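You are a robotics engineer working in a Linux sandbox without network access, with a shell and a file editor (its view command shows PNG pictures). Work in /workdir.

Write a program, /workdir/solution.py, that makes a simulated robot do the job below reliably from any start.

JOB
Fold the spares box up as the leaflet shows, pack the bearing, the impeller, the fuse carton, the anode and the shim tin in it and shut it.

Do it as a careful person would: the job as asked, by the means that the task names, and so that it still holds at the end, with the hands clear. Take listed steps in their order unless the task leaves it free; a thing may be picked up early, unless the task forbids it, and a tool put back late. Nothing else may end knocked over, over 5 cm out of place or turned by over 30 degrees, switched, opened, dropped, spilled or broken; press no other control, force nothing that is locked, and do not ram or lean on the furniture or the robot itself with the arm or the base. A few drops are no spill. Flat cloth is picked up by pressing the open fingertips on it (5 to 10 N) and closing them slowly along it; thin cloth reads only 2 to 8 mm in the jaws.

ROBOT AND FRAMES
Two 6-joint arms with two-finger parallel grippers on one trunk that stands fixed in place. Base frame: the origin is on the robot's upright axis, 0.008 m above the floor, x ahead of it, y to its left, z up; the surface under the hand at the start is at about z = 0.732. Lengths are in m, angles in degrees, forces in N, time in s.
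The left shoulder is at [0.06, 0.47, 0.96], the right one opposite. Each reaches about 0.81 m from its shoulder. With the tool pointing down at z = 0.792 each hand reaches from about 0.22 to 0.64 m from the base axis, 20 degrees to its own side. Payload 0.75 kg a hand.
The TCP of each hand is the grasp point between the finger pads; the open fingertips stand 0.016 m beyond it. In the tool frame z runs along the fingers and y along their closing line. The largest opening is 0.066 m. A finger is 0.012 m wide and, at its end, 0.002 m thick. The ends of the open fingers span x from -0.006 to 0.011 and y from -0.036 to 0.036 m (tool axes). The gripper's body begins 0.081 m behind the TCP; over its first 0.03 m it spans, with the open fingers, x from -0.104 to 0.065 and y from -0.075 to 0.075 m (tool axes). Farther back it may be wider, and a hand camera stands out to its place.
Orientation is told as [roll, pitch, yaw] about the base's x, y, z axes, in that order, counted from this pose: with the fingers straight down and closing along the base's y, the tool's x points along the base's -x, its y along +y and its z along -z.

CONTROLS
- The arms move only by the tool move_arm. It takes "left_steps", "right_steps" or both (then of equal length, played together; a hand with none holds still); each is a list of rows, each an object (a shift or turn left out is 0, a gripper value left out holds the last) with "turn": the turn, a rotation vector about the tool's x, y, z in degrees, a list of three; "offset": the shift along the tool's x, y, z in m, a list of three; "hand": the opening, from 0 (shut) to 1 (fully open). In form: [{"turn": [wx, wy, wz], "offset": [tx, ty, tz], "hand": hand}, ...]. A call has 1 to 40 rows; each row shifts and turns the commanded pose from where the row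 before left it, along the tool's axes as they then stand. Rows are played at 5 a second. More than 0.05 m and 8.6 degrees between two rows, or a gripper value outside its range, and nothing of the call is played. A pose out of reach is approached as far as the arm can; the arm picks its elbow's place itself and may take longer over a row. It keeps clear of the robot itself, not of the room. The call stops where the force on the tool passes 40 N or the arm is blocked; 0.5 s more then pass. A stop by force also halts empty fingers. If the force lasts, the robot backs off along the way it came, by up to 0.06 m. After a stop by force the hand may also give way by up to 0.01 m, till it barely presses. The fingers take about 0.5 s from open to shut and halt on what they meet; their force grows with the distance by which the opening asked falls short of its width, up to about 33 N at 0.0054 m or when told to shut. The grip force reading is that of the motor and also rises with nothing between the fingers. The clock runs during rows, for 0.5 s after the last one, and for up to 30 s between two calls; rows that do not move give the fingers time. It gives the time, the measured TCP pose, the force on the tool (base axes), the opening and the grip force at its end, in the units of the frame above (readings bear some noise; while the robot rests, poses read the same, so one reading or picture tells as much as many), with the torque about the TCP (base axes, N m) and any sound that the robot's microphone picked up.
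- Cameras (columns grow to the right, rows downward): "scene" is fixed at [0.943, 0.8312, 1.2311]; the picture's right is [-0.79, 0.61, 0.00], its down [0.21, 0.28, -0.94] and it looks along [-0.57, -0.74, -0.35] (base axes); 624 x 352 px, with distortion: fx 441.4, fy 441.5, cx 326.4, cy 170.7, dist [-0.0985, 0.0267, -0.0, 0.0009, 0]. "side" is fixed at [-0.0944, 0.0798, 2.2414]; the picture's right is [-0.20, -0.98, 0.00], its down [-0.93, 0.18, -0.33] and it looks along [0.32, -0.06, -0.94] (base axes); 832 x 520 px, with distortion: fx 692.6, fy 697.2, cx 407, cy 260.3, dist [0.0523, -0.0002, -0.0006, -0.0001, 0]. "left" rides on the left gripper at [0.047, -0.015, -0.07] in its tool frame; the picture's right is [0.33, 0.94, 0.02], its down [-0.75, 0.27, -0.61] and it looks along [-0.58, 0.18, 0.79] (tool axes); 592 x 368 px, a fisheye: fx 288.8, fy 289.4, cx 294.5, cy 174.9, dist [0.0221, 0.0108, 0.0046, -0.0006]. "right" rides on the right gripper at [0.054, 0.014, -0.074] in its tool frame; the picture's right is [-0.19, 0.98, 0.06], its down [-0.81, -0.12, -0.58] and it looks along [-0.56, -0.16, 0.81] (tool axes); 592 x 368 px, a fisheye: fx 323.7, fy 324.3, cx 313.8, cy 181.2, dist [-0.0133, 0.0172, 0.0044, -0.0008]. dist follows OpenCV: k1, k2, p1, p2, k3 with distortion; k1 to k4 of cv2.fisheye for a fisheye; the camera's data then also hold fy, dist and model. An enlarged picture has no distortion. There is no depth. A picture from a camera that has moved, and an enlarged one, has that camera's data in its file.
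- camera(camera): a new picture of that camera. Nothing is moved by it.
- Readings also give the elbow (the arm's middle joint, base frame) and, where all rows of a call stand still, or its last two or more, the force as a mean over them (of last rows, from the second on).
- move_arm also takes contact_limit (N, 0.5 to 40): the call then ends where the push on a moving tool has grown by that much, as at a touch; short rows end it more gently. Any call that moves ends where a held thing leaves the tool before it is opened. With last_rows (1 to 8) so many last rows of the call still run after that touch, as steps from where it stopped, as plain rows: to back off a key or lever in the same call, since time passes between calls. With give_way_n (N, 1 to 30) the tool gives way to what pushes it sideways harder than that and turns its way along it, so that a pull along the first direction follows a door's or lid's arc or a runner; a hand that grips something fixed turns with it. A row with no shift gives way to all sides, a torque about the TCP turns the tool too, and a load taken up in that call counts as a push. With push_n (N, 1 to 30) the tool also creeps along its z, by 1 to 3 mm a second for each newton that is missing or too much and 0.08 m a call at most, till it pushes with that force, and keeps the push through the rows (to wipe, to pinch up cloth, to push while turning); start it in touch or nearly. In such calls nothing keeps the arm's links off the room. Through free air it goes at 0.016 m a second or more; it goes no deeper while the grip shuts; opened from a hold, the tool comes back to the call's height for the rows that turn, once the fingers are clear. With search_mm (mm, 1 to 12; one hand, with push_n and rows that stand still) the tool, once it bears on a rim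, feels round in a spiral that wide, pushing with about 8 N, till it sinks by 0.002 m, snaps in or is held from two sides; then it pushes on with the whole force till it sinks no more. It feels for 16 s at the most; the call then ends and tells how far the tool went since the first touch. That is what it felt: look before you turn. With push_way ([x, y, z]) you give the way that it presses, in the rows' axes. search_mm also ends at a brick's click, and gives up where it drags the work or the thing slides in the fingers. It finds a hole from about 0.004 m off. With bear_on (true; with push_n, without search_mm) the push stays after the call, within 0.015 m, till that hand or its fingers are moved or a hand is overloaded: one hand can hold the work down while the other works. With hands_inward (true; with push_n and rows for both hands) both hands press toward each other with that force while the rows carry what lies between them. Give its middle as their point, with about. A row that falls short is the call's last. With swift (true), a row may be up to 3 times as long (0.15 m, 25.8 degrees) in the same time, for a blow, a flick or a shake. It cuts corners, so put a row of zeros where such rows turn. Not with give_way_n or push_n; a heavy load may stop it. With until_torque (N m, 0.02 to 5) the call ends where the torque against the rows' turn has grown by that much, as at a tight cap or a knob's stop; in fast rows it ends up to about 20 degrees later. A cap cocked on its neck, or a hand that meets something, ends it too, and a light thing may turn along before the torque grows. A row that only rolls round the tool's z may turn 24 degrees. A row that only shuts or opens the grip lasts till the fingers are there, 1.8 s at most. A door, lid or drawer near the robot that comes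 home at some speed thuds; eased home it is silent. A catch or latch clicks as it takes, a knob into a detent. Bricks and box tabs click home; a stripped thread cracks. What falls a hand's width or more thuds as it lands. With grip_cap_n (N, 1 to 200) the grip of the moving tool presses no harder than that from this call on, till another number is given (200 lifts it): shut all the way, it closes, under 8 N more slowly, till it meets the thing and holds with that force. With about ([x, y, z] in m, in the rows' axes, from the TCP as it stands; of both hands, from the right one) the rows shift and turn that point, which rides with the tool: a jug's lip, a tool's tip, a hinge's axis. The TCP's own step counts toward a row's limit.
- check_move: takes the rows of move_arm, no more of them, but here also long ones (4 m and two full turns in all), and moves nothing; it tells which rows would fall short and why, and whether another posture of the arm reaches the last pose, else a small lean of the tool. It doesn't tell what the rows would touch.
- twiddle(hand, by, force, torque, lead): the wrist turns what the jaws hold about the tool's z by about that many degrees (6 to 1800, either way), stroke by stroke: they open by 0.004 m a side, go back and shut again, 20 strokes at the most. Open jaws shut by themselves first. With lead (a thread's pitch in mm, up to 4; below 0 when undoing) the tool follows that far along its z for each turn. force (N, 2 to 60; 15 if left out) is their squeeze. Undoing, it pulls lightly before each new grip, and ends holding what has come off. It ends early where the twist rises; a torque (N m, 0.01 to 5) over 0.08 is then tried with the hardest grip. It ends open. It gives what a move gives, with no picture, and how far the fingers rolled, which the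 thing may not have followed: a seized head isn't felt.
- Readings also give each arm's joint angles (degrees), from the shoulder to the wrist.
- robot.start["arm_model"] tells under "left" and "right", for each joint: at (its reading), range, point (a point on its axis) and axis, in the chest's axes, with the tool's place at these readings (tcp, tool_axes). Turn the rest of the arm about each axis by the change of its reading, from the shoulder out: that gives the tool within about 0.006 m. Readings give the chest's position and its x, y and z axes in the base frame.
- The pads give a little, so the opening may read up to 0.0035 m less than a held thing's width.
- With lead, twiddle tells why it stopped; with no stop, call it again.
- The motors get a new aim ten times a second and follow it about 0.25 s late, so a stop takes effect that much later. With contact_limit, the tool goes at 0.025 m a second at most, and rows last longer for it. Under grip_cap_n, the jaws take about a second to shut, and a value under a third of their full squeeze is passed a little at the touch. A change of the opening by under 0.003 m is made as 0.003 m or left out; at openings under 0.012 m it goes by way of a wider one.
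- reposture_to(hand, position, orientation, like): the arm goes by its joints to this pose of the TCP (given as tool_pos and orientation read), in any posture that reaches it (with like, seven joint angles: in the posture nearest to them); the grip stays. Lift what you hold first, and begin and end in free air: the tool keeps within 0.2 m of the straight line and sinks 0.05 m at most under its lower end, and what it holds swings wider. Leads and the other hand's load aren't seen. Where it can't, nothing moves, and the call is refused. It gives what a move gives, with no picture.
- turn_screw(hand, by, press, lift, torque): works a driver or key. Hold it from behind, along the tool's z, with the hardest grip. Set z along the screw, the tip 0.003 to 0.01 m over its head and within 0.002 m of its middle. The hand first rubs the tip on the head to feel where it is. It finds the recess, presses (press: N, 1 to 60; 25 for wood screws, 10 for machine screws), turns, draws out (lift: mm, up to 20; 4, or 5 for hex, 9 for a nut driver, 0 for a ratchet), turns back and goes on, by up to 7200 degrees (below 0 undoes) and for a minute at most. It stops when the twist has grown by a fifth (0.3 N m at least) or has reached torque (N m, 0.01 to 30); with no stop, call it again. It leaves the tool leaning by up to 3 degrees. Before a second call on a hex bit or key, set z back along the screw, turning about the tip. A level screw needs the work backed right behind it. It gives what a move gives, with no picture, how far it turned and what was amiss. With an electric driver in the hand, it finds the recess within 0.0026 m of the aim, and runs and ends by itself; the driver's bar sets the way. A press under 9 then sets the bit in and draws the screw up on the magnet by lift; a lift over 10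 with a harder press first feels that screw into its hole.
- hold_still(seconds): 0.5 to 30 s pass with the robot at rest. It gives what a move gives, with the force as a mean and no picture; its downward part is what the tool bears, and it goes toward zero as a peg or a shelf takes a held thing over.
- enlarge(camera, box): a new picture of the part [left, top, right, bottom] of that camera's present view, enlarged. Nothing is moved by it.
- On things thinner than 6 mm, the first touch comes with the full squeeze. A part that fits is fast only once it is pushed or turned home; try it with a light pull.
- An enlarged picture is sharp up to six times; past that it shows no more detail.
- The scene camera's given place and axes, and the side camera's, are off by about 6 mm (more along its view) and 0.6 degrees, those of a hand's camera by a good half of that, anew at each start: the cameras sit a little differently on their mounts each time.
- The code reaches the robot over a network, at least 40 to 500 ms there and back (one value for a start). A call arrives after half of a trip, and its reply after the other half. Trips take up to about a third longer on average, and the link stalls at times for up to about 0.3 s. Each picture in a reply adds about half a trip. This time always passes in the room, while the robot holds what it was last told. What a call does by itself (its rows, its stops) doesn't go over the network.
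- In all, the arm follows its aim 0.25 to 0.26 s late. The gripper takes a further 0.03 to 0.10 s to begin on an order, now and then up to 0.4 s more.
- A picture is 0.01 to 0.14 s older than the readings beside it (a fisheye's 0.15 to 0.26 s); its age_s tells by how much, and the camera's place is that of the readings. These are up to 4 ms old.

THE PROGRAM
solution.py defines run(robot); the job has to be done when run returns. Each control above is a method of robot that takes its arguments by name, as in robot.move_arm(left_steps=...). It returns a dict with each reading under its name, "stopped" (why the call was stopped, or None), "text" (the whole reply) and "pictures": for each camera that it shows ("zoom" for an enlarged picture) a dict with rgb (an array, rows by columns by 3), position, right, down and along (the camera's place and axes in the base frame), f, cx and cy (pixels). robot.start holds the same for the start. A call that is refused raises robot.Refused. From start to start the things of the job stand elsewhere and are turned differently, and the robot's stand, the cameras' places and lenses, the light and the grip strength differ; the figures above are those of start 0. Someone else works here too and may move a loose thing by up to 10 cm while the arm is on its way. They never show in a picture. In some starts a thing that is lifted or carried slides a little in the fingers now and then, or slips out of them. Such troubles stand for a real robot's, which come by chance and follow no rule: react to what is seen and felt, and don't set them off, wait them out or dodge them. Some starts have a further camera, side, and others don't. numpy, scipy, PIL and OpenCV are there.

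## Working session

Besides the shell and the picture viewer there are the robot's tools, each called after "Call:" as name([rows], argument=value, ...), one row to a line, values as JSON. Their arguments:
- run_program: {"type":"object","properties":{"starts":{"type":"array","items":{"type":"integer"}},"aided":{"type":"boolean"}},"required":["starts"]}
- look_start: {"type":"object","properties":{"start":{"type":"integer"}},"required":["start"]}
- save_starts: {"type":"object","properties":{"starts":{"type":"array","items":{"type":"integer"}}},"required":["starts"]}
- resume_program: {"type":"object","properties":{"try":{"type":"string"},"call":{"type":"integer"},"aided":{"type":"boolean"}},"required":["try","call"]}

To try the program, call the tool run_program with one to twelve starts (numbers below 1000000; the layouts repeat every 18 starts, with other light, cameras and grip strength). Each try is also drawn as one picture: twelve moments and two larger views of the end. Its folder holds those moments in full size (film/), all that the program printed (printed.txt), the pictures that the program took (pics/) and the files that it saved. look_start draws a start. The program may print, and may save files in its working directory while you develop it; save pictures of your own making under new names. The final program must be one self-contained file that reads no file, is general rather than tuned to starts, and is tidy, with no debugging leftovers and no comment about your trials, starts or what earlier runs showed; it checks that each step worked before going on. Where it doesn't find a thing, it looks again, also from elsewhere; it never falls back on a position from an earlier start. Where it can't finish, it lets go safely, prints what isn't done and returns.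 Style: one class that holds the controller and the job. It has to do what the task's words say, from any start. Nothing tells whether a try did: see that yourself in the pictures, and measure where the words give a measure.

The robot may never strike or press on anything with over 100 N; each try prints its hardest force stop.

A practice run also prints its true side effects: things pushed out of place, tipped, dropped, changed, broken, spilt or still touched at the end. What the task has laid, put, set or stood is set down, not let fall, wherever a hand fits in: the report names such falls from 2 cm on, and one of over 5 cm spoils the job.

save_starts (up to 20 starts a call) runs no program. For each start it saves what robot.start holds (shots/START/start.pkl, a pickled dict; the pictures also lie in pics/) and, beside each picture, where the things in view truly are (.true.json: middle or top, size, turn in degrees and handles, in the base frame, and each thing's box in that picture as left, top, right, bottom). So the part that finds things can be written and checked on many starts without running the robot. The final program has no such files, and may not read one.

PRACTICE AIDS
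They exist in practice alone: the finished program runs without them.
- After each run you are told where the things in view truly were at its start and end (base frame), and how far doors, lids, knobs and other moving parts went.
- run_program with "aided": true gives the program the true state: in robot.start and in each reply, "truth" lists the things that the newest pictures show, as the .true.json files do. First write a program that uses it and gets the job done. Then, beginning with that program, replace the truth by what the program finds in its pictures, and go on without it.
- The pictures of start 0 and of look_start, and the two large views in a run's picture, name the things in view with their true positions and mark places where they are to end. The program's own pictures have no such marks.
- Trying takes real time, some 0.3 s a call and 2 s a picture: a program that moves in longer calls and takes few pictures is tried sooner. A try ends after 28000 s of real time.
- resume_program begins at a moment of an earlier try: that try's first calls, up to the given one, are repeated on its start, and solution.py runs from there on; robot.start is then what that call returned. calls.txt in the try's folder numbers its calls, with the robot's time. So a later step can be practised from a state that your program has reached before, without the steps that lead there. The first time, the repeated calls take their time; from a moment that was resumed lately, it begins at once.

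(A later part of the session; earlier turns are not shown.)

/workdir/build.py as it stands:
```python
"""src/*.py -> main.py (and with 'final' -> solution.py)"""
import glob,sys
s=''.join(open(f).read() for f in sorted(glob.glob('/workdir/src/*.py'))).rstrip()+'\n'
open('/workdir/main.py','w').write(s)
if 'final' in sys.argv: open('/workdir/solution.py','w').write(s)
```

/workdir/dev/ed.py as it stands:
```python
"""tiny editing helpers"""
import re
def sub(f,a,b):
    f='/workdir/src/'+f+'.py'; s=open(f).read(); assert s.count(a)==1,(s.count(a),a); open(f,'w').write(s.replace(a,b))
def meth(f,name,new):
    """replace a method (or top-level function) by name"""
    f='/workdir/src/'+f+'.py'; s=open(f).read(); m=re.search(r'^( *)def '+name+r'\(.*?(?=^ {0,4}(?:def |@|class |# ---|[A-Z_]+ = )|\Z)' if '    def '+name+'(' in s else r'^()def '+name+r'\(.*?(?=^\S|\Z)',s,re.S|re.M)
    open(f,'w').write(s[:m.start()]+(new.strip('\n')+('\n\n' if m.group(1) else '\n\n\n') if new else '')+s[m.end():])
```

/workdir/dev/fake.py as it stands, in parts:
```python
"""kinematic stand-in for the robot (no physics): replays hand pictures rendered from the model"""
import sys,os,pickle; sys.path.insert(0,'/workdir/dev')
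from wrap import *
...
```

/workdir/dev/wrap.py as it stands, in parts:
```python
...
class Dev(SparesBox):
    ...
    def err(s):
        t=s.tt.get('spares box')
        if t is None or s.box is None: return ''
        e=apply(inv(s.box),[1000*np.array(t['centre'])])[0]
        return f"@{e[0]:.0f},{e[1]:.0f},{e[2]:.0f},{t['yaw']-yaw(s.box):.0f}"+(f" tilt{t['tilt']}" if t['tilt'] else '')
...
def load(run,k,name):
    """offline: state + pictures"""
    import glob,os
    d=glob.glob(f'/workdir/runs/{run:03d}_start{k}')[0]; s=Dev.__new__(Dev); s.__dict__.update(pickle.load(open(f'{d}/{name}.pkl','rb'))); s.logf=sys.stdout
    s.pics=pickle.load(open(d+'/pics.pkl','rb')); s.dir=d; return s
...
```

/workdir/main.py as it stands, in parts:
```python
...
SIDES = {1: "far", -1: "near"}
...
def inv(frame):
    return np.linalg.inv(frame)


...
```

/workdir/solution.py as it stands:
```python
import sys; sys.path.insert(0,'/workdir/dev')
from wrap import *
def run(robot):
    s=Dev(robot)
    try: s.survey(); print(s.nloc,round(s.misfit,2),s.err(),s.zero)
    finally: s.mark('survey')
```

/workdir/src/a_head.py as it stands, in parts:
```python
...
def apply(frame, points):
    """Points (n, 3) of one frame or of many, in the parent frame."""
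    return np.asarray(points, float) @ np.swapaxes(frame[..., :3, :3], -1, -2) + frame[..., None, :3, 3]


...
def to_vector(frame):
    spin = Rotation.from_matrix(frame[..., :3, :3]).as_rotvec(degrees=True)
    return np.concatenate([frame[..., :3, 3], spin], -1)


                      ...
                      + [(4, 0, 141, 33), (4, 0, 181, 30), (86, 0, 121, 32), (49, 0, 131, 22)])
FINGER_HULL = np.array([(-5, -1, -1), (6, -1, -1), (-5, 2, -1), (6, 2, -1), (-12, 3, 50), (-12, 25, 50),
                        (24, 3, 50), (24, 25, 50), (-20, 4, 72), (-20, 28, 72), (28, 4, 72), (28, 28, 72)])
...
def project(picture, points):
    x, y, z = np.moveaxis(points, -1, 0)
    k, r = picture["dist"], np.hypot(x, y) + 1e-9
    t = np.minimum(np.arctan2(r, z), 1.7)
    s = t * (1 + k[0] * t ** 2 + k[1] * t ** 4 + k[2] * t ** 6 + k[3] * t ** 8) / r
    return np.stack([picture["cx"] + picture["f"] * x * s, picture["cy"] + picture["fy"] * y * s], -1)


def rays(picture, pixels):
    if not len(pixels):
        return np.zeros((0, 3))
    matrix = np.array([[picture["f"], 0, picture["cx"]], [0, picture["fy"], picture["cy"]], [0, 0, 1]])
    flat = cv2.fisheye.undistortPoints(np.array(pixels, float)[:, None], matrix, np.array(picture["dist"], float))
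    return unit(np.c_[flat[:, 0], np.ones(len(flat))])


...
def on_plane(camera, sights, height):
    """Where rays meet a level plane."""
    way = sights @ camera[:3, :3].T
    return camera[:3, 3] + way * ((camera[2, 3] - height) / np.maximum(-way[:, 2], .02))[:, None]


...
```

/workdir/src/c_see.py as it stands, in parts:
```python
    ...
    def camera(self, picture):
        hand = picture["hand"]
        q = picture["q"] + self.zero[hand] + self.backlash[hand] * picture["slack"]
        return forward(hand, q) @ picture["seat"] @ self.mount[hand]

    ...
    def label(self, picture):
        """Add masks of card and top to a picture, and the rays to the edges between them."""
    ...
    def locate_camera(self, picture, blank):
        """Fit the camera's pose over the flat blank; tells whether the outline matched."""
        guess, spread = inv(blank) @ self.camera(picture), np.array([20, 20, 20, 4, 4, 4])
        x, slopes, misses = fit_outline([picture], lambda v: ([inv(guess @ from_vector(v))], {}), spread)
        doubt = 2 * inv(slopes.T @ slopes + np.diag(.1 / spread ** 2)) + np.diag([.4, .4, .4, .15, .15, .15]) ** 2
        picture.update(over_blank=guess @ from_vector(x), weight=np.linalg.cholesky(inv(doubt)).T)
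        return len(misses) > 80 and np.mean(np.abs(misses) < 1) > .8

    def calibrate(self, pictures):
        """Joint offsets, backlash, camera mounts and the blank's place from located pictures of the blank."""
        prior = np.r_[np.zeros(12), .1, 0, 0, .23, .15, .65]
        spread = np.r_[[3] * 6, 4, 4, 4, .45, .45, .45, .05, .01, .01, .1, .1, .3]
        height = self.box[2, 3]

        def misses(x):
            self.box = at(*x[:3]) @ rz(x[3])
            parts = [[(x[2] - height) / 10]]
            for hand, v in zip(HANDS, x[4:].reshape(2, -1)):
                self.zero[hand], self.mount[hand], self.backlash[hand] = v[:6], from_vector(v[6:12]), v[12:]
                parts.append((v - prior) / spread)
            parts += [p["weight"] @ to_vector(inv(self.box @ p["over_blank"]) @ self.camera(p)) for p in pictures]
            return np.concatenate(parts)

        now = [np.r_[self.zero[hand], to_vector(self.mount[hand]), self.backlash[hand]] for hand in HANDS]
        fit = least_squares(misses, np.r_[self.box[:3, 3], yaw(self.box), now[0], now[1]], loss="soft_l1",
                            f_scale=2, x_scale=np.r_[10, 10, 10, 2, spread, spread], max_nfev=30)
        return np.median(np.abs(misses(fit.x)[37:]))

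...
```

View /tmp/m.png

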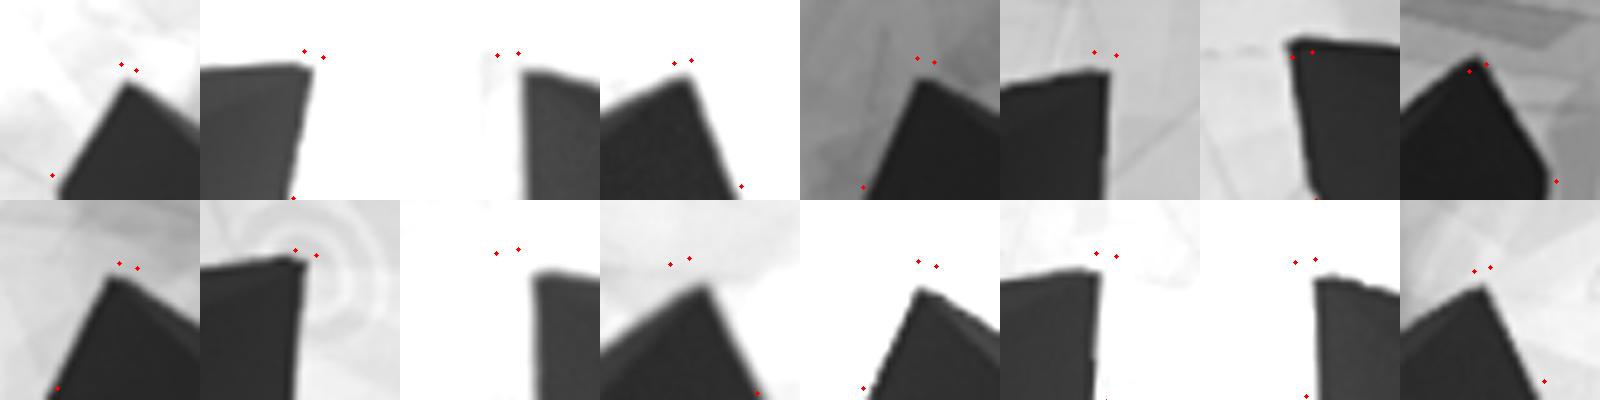

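```bash
cd /workdir; cat > /tmp/e.py <<'E'
import sys; sys.path.insert(0,'/workdir/dev')
from ed import *
sub('c_see','''    def calibrate(self, pictures):''','''    def fingertips(self, pictures):
        """Rays to the corners of the open fingertips, which stay dark in all pictures of one camera."""
        first = pictures[0]
        light = np.percentile([picture["rgb"].max(2) for picture in pictures], 70, axis=0)
        corners = []
        for g in SIDES:
            tip, inner = project(first, apply(inv(first["seat"]), np.array([TIP_CORNER, (12, 38, 5)]) * [1, g, 1]))
            left, top = tip.round().astype(int) - 35
            patch = light[top:top + 70, left:left + 70]
            dark = np.argwhere(patch < np.mean(np.percentile(patch, [2, 70])))[:, ::-1] + [left, top]
            corners.append(dark[np.argsort(dark @ (inner - tip))[:14]].mean(0))
        return rays(first, corners)

    def calibrate(self, pictures):''')
sub('a_head','FINGER_HULL =','TIP_CORNER = (-3.5, 34, 0)  # the corner of an open finger that stands out in its hand\'s pictures\nFINGER_HULL =')
E
python3 /tmp/e.py; python3 build.py; cat > /tmp/ev2.py <<'E'
import sys; sys.path.insert(0,'/workdir/dev')
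from wrap import *
R=[]
for k in(0,8,14,3):
    s=load(52,k,'survey')
    for _ in range(2): s.calibrate([p for p in s.pics if s.locate_camera(s.label(p),s.box)])
    for h in HANDS:
        P=[p for p in s.pics if p['hand']==h]; r=on_plane(P[0]['seat']@s.mount[h],s.fingertips(P),0)[:,:2].ravel(); R.append(r); print(k,h,r,on_plane(P[0]['seat'],s.fingertips(P[:4]),0)[:,:2].ravel(),s.zero[h],to_vector(s.mount[h])[:3],s.err())
print(np.mean(R,0))
E
python3 /tmp/ev2.py
```

```text
0 left [ -3.4  35.2  -3.7 -34.1] [ -5.7  38.2  -5.8 -34.2] [-0.4  0.  -0.3 -1.4 -1.3 -2.4] [-1.9  0.7  4.9] @6,7,-2,1
0 right [ -3.4  35.5  -3.4 -34.8] [ -7.2  34.3  -7.8 -39.2] [-0.2 -0.   0.1 -2.3  2.4 -1. ] [3.6 2.  6.1] @6,7,-2,1
8 left [ -3.4  35.   -3.5 -34.2] [ -9.   31.1  -6.2 -36.3] [-1.   1.  -0.5  2.4  0.3 -1.3] [0.7 1.1 6.8] @4,2,1,0
8 right [ -5.6  33.6  -5.3 -34.2] [ -4.4  34.5  -8.6 -26.5] [-0.8 -0.6  0.9  1.1  0.5 -2.5] [ 0.1 -2.2  3.5] @4,2,1,0
14 left [ -3.5  33.8  -4.2 -34.5] [ -5.9  32.2  -6.4 -37. ] [-0.8 -0.3  0.1  0.8 -0.8 -2.7] [1.3 1.5 2.6] @4,1,-2,1
14 right [ -3.   35.9  -2.7 -33.7] [  0.9  42.4   1.1 -35.6] [-0.3  0.3 -0.4 -0.7  1.8  2.6] [-2.2 -4.9  7.9] @4,1,-2,1
3 left [ -2.8  34.7  -3.4 -34.9] [ -4.9  28.   -5.2 -38.8] [ 0.3 -0.1 -0.2 -1.   0.5 -2. ] [ 4.   2.4 -2.5] @0,-0,-3,-1
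3 right [ -3.3  35.1  -3.2 -35.1] [ -0.5  35.3 -17.7 -33.4] [-0.7 -0.1  0.1  1.3  0.2  2.1] [ 0.2 -3.3  3. ] @0,-0,-3,-1
[ -3.5  34.9  -3.7 -34.4]
```

```bash
cd /workdir && ls && wc -l src/*.py dev/*.py
```

```text
__pycache__
build.py
dev
main.py
pics
runs
shots
solution.py
src
start0
  338 src/a_head.py
  211 src/b_motion.py
  211 src/c_see.py
   19 dev/cal1.py
   30 dev/cal2.py
  170 dev/core.py
   26 dev/dry.py
    8 dev/ed.py
   31 dev/fake.py
   30 dev/geo.py
   20 dev/grip.py
   18 dev/hinge.py
   18 dev/id1.py
   29 dev/lib0.py
   25 dev/map.py
   24 dev/mont.py
   18 dev/rect.py
    5 dev/tipchk.py
   14 dev/top.py
   55 dev/vis.py
   56 dev/wrap.py
 1356 total
```

```bash
cd /workdir && cat src/a_head.py
```

```text
"""Fold the spares box, pack the five spares in it and shut it.

Lengths are in mm and angles in degrees, except in the calls to the robot.
Box frame: origin in the middle of the base panel, +X away from the robot, +Y toward the lid.
Hand frame: origin between the fingertips, z toward the wrist, y along the closing line.
"""
from itertools import product

import cv2
import numpy as np
from scipy.ndimage import map_coordinates
from scipy.optimize import least_squares
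from scipy.spatial import cKDTree
from scipy.spatial.transform import Rotation

LEFT, RIGHT = HANDS = ("left", "right")
OTHER = {LEFT: RIGHT, RIGHT: LEFT}
SIDES = {1: "far", -1: "near"}


# ---------------------------------------------------------------- geometry

def sin(a):
    return np.sin(np.radians(a))


def cos(a):
    return np.cos(np.radians(a))


def atan2(y, x):
    return np.degrees(np.arctan2(y, x))


def norm(v):
    return np.linalg.norm(v, axis=-1)


def unit(v):
    return v / (norm(v)[..., None] + 1e-12)


def at(x=0, y=0, z=0):
    place = np.stack(np.broadcast_arrays(x, y, z), -1)
    frame = np.zeros(place.shape[:-1] + (4, 4)) + np.eye(4)
    frame[..., :3, 3] = place
    return frame


def turn(axis, angle):
    frame = np.zeros(np.shape(angle) + (4, 4)) + np.eye(4)
    i, j = (axis + 1) % 3, (axis + 2) % 3
    frame[..., i, i] = frame[..., j, j] = cos(angle)
    frame[..., j, i] = sin(angle)
    frame[..., i, j] = -sin(angle)
    return frame


def rx(angle):
    return turn(0, angle)


def ry(angle):
    return turn(1, angle)


def rz(angle):
    return turn(2, angle)


def inv(frame):
    return np.linalg.inv(frame)


def apply(frame, points):
    """Points (n, 3) of one frame or of many, in the parent frame."""
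    return np.asarray(points, float) @ np.swapaxes(frame[..., :3, :3], -1, -2) + frame[..., None, :3, 3]


def from_vector(v):
    frame = at(*v[:3])
    frame[:3, :3] = Rotation.from_rotvec(v[3:], degrees=True).as_matrix()
    return frame


def to_vector(frame):
    spin = Rotation.from_matrix(frame[..., :3, :3]).as_rotvec(degrees=True)
    return np.concatenate([frame[..., :3, 3], spin], -1)


def yaw(frame):
    return atan2(frame[..., 1, 0], frame[..., 0, 0])


def tool(x, y, z, lean_x=0, lean_y=0, heading=0, finger=0):
    """Hand pose with the point `finger` of its closing line at x, y, z and the wrist leaning toward +X, +Y."""
    return at(x, y, z) @ rx(np.negative(lean_y)) @ ry(lean_x) @ rz(heading) @ at(0, np.negative(finger), 0)


def beyond(points, low, high):
    """Signed distance of points from a block."""
    out = np.maximum(low - points, points - high)
    return norm(np.maximum(out, 0)) + np.minimum(out.max(-1), 0)


# ---------------------------------------------------------------- the arms

SHOULDER = {LEFT: (60, 470, 960), RIGHT: (60, -470, 960)}
UPPER_ARM, FOREARM, WRIST_TO_TCP = (59.55, 0, 300), 300, 199.74
JOINT_SIGN = {LEFT: np.array([-1, 1, 1, -1, 1, -1]), RIGHT: np.ones(6)}
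# The lower bounds of elbow and wrist keep the arm off its singular postures.
JOINT_LOW, JOINT_HIGH = np.array([-170, -100, 24, -170, 12, -170]), np.array([170, 66, 172, 170, 123, 170])
TCP_TO_HAND = at(4, 0, 16) @ ry(180)
JAWS = 66
SHOULDER_STIFFNESS = 5200  # N mm a degree
PLATE = np.array([[-400, -700, 0], [170, 700, 833]])  # the robot's own mounting plate
HOME = {LEFT: at(300, 400, 1010), RIGHT: at(300, -400, 1010)}
# Balls (x, y, z, radius) round one finger, and round the rest of the hand.
FINGER_BALLS = np.array([(0, 1, 4, 4), (2, 5, 18, 8), (4, 10, 35, 12), (7, 14, 60, 17)])
HAND_BALLS = np.array([(x, y, 101, 9) for x in (-7, 15) for y in (-66, 66)]
                      + [(4, y, 111, 20) for y in (-55, -28, 0, 28, 55)]
                      + [(4, 0, 141, 33), (4, 0, 181, 30), (86, 0, 121, 32), (49, 0, 131, 22)])
TIP_CORNER = (-3.5, 34, 0)  # the corner of an open finger that stands out in its hand's pictures
FINGER_HULL = np.array([(-5, -1, -1), (6, -1, -1), (-5, 2, -1), (6, 2, -1), (-12, 3, 50), (-12, 25, 50),
                        (24, 3, 50), (24, 25, 50), (-20, 4, 72), (-20, 28, 72), (28, 4, 72), (28, 28, 72)])


def links(hand, q):
    """Frames of the elbow, the wrist and the hand for joint angles (..., 6)."""
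    q = np.moveaxis(q, -1, 0)
    elbow = at(*SHOULDER[hand]) @ rz(q[0]) @ ry(q[1]) @ at(*UPPER_ARM) @ ry(q[2])
    wrist = elbow @ at(z=FOREARM) @ rz(q[3])
    return elbow, wrist, wrist @ ry(q[4]) @ rz(q[5]) @ at(z=WRIST_TO_TCP) @ TCP_TO_HAND


def forward(hand, q):
    return links(hand, q)[2]


def joints(hand, pose):
    """Joint angles for hand poses; out of reach, the elbow's goes on below its range."""
    flange = pose @ inv(at(z=WRIST_TO_TCP) @ TCP_TO_HAND)
    x, y, z = np.moveaxis(flange[..., :3, 3] - SHOULDER[hand], -1, 0)
    upper, crank = np.hypot(UPPER_ARM[0], UPPER_ARM[2]), atan2(UPPER_ARM[0], UPPER_ARM[2])
    c = (x * x + y * y + z * z - upper ** 2 - FOREARM ** 2) / (2 * upper * FOREARM)
    bend = np.degrees(np.arccos(np.clip(c, -1, 1)))
    waist = atan2(y, x)
    shoulder = atan2(np.hypot(x, y), z) - atan2(FOREARM * sin(bend), upper + FOREARM * cos(bend)) - crank
    m = ry(-shoulder - bend - crank) @ rz(-waist) @ flange
    return np.stack([waist, shoulder, bend + crank - 60 * np.maximum(c - 1, 0),
                     atan2(m[..., 1, 2], m[..., 0, 2]), np.degrees(np.arccos(np.clip(m[..., 2, 2], -1, 1))),
                     atan2(m[..., 2, 1], -m[..., 2, 0])], -1)


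def lag(hand, q, way):
    """How far gravity and friction leave each joint from its command, after it has moved that way."""
    elbow, wrist, pose = links(hand, q)
    outward = np.array([cos(q[0]), sin(q[0]), 0]) / 1000
    e, w, g = elbow[:3, 3], wrist[:3, 3], apply(pose, [(24, 0, 113)])[0]
    masses = [(.545, e), (.73, e + .625 * (w - e)), (.705, g)]
    at_shoulder, at_elbow = (9.81 * sum(m * (p - o) @ outward for m, p in masses) for o in (SHOULDER[hand], e))
    at_wrist = np.cross(g - w, [0, 0, -.0069])
    middle = [0, .35 + .152 * at_shoulder, .09 * at_elbow,
              1.3 * wrist[:3, 2] @ at_wrist, .4 * wrist[:3, 1] @ at_wrist, 0]
    return middle - way * [.16, .64 + .074 * at_shoulder, .33 + .06 * at_elbow, .22, .3, .22]


def balls(hand, q, opening):
    """Centres and radii of balls round the fingers (the first eight), the hand and the forearm."""
    elbow, _, pose = links(hand, q)
    finger = FINGER_BALLS + [0, opening / 2, 0, 0]
    lens = [(-52, 15 if hand == RIGHT else -15, 102, 22)]
    own = np.vstack([finger, finger * [1, -1, 1, 1], HAND_BALLS, lens])
    arm = np.array([(0, 0, z, 33) for z in range(FOREARM, 0, -50)])
    return np.concatenate([apply(pose, own[:, :3]), apply(elbow, arm[:, :3])], -2), np.r_[own[:, 3], arm[:, 3]]


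# ---------------------------------------------------------------- the blank

def mirrored(half):
    return half + [(-x, y) for x, y in half[::-1]]


def blank_panels():
    """name: parent, its crease (x, y, direction in which the panel leaves it), convex pieces of its outline."""
    tab = [(35.5, -180), (71, -180), (71, -185.2), (69, -188), (37.2, -188), (35.5, -185.2)]
    panels = {
        "base": (None, (0, 0, 0), [mirrored([(96.6, -81.8), (96.6, 81.7)])]),
        "front wall": ("base", (0, -81.8, -90), [mirrored([(98.1, -131.7), (98.1, -81.8)])]),
        "wall top": ("front wall", (0, -130.6, -90), [mirrored([(94.2, -137.4), (94.2, -130.6)])]),
        "inner wall": ("wall top", (0, -137.4, -90),
                       [mirrored([(91.2, -185.2), (94, -137.4)]), tab, [(-x, y) for x, y in tab]]),
        "back wall": ("base", (0, 81.7, 90), [mirrored([(96.7, 81.7), (96.7, 131.7)])]),
        "lid": ("back wall", (0, 130.9, 90), [mirrored([(93, 130.9), (93, 284.8)])]),
        "flap": ("lid", (0, 283.8, 90), [mirrored([(87.5, 283.8), (75.7, 325.3)])])}
    for g, name in SIDES.items():
        def flip(outline):
            return [[(g * x, y) for x, y in outline]]
        side, outward = name + " side", 90 - 90 * g
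        panels[side] = ("base", (g * 96.6, 0, outward), flip([(96.6, -79), (145.8, -79), (145.8, 79), (96.6, 79)]))
        panels[name + " front ear"] = (side, (0, -78.2, -90), flip(
            [(100, -138.6), (133.8, -138.6), (143.8, -119), (143.8, -78.2), (100, -78.2)]))
        panels[name + " back ear"] = (side, (0, 78.3, 90), flip(
            [(100, 78.3), (143.8, 78.3), (143.8, 115.3), (133.8, 135.1), (100, 135.1)]))
        panels[name + " wing"] = ("lid", (g * 92, 0, outward), flip(
            [(92, 137.5), (100.5, 139), (108.5, 144.4), (117, 154), (125, 166.5), (133, 182.5), (133, 262), (92, 278)]))
    return panels


PANELS = blank_panels()
CREASE = {name: at(x, y) @ rz(a) for name, (_, (x, y, a), _) in PANELS.items()}
FROM_CREASE = {name: inv(frame) for name, frame in CREASE.items()}
PIECES = [(name, np.array([(x, y, z) for z in (-1.5, 1.5) for x, y in outline]))
          for name, (_, _, outlines) in PANELS.items() for outline in outlines]
LEAFLET_SIZE, LEAFLET_LEAN = (420, 300), 30


def panel_frames(angles):
    """For each panel, the frame that takes its points from the flat blank to the folded box."""
    frames = {}
    for name, (parent, _, _) in PANELS.items():
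        frames[name] = frames.get(parent, np.eye(4))
        if angles.get(name):
            frames[name] = frames[name] @ CREASE[name] @ ry(-angles[name]) @ FROM_CREASE[name]
    return frames


def prisms(frame, angles):
    frames = panel_frames(angles)
    return [apply(frame @ frames[name], corners) for name, corners in PIECES]


def rim(corners):
    """Short stretches (n, 2, 3) along the edges of both faces of a prism."""
    lines = [np.linspace(a, b, 2 + int(norm(b - a) / 3)) for face in np.split(corners, 2)
             for a, b in zip(face, np.roll(face, 1, 0))]
    return np.vstack([np.stack([line[:-1], line[1:]], 1) for line in lines])


STRETCHES = np.vstack([rim(corners) for _, corners in PIECES])
STRETCH_PANEL = np.concatenate([[list(PANELS).index(name)] * len(rim(corners)) for name, corners in PIECES])


def stretches(frame, angles, which=slice(None)):
    return apply((frame @ np.array(list(panel_frames(angles).values())))[STRETCH_PANEL[which]], STRETCHES[which])


def box_distance(points, angles):
    """Distance of points (box frame) from the nearest panel."""
    frames = panel_frames(angles)
    return np.min([beyond(apply(inv(frames[name]), points), corners.min(0), corners.max(0))
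                   for name, corners in PIECES], 0)


# ---------------------------------------------------------------- the hand cameras

def project(picture, points):
    x, y, z = np.moveaxis(points, -1, 0)
    k, r = picture["dist"], np.hypot(x, y) + 1e-9
    t = np.minimum(np.arctan2(r, z), 1.7)
    s = t * (1 + k[0] * t ** 2 + k[1] * t ** 4 + k[2] * t ** 6 + k[3] * t ** 8) / r
    return np.stack([picture["cx"] + picture["f"] * x * s, picture["cy"] + picture["fy"] * y * s], -1)


def rays(picture, pixels):
    if not len(pixels):
        return np.zeros((0, 3))
    matrix = np.array([[picture["f"], 0, picture["cx"]], [0, picture["fy"], picture["cy"]], [0, 0, 1]])
    flat = cv2.fisheye.undistortPoints(np.array(pixels, float)[:, None], matrix, np.array(picture["dist"], float))
    return unit(np.c_[flat[:, 0], np.ones(len(flat))])


def outside(sights, solids):
    """Angle (radians) by which each ray passes outside the outline of convex prisms; negative inside."""
    nearest = np.full(len(sights), np.inf)
    for size in {len(corners) for corners in solids}:
        corners = unit(np.array([c for c in solids if len(c) == size]))
        ring = np.arange(size // 2)
        ahead = np.roll(ring, 1)
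        planes = unit(np.cross(corners[:, np.r_[ring, ring + size // 2, ring]],
                               corners[:, np.r_[ahead, ahead + size // 2, ring + size // 2]]))
        planes = np.concatenate([planes, -planes], 1)
        reach = (planes @ np.swapaxes(corners, 1, 2)).max(2)
        bounding = np.argsort(reach, 1)[:, :size // 2 + 2, None]
        gaps = np.take_along_axis(planes, bounding, 1) @ sights.T - np.take_along_axis(reach[..., None], bounding, 1)
        nearest = np.minimum(nearest, gaps.max(1).min(0))
    return nearest


def match_edges(picture, view, angles, gate):
    """Pair a picture's edge points with stretches of the box's outline that are near and face the same way."""
    ends, pixel = stretches(view, angles), 1 / picture["f"]
    index = np.tile(np.arange(len(ends)), 2)
    sights, across = unit(ends.mean(1))[index], unit(np.cross(ends[:, 0], ends[:, 1]))
    outward = np.vstack([across, -across])
    bare = outside(sights + 2 * pixel * outward, prisms(view, angles)) > 1.8 * pixel
    weight = (gate + 4) * pixel / .6
    tree = cKDTree(np.c_[sights, weight * outward][bare])
    distance, nearest = tree.query(np.c_[picture["edges"], weight * picture["outward"]])
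    close = distance < (gate + 4) * pixel
    return picture["edges"][close], index[bare][nearest[close]]


def fit_outline(pictures, model, spread, gates=(30, 12, 4, 2)):
    """Fit parameters, expected within `spread` of 0, for which model(x) gives the box's views and fold angles."""
    x = np.zeros(len(spread))
    for gate in gates:
        views, angles = model(x)
        pairs = [match_edges(picture, view, angles, gate) for picture, view in zip(pictures, views)]

        def misses(v):
            views, angles = model(v)
            parts = []
            for picture, view, (sights, which) in zip(pictures, views, pairs):
                ends = stretches(view, angles, which)
                miss = picture["f"] * (sights * unit(np.cross(ends[:, 0], ends[:, 1]))).sum(1) / (gate / 3)
                parts.append(np.sign(miss) * np.sqrt(np.log1p(miss ** 2)))
            return np.concatenate([v / spread * max(gate / 6, 1), *parts])

        fit = least_squares(misses, x, x_scale=spread, max_nfev=10, ftol=1e-3)
        x = fit.x
    return x, fit.jac[len(x):], fit.fun[len(x):]


def on_plane(camera, sights, height):
    """Where rays meet a level plane."""
    way = sights @ camera[:3, :3].T
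    return camera[:3, 3] + way * ((camera[2, 3] - height) / np.maximum(-way[:, 2], .02))[:, None]


def grow(mask, size):
    return cv2.dilate(mask.astype("u1"), cv2.getStructuringElement(cv2.MORPH_ELLIPSE, (size, size))) > 0


def shrink(mask, size):
    return ~grow(~mask, size)
```

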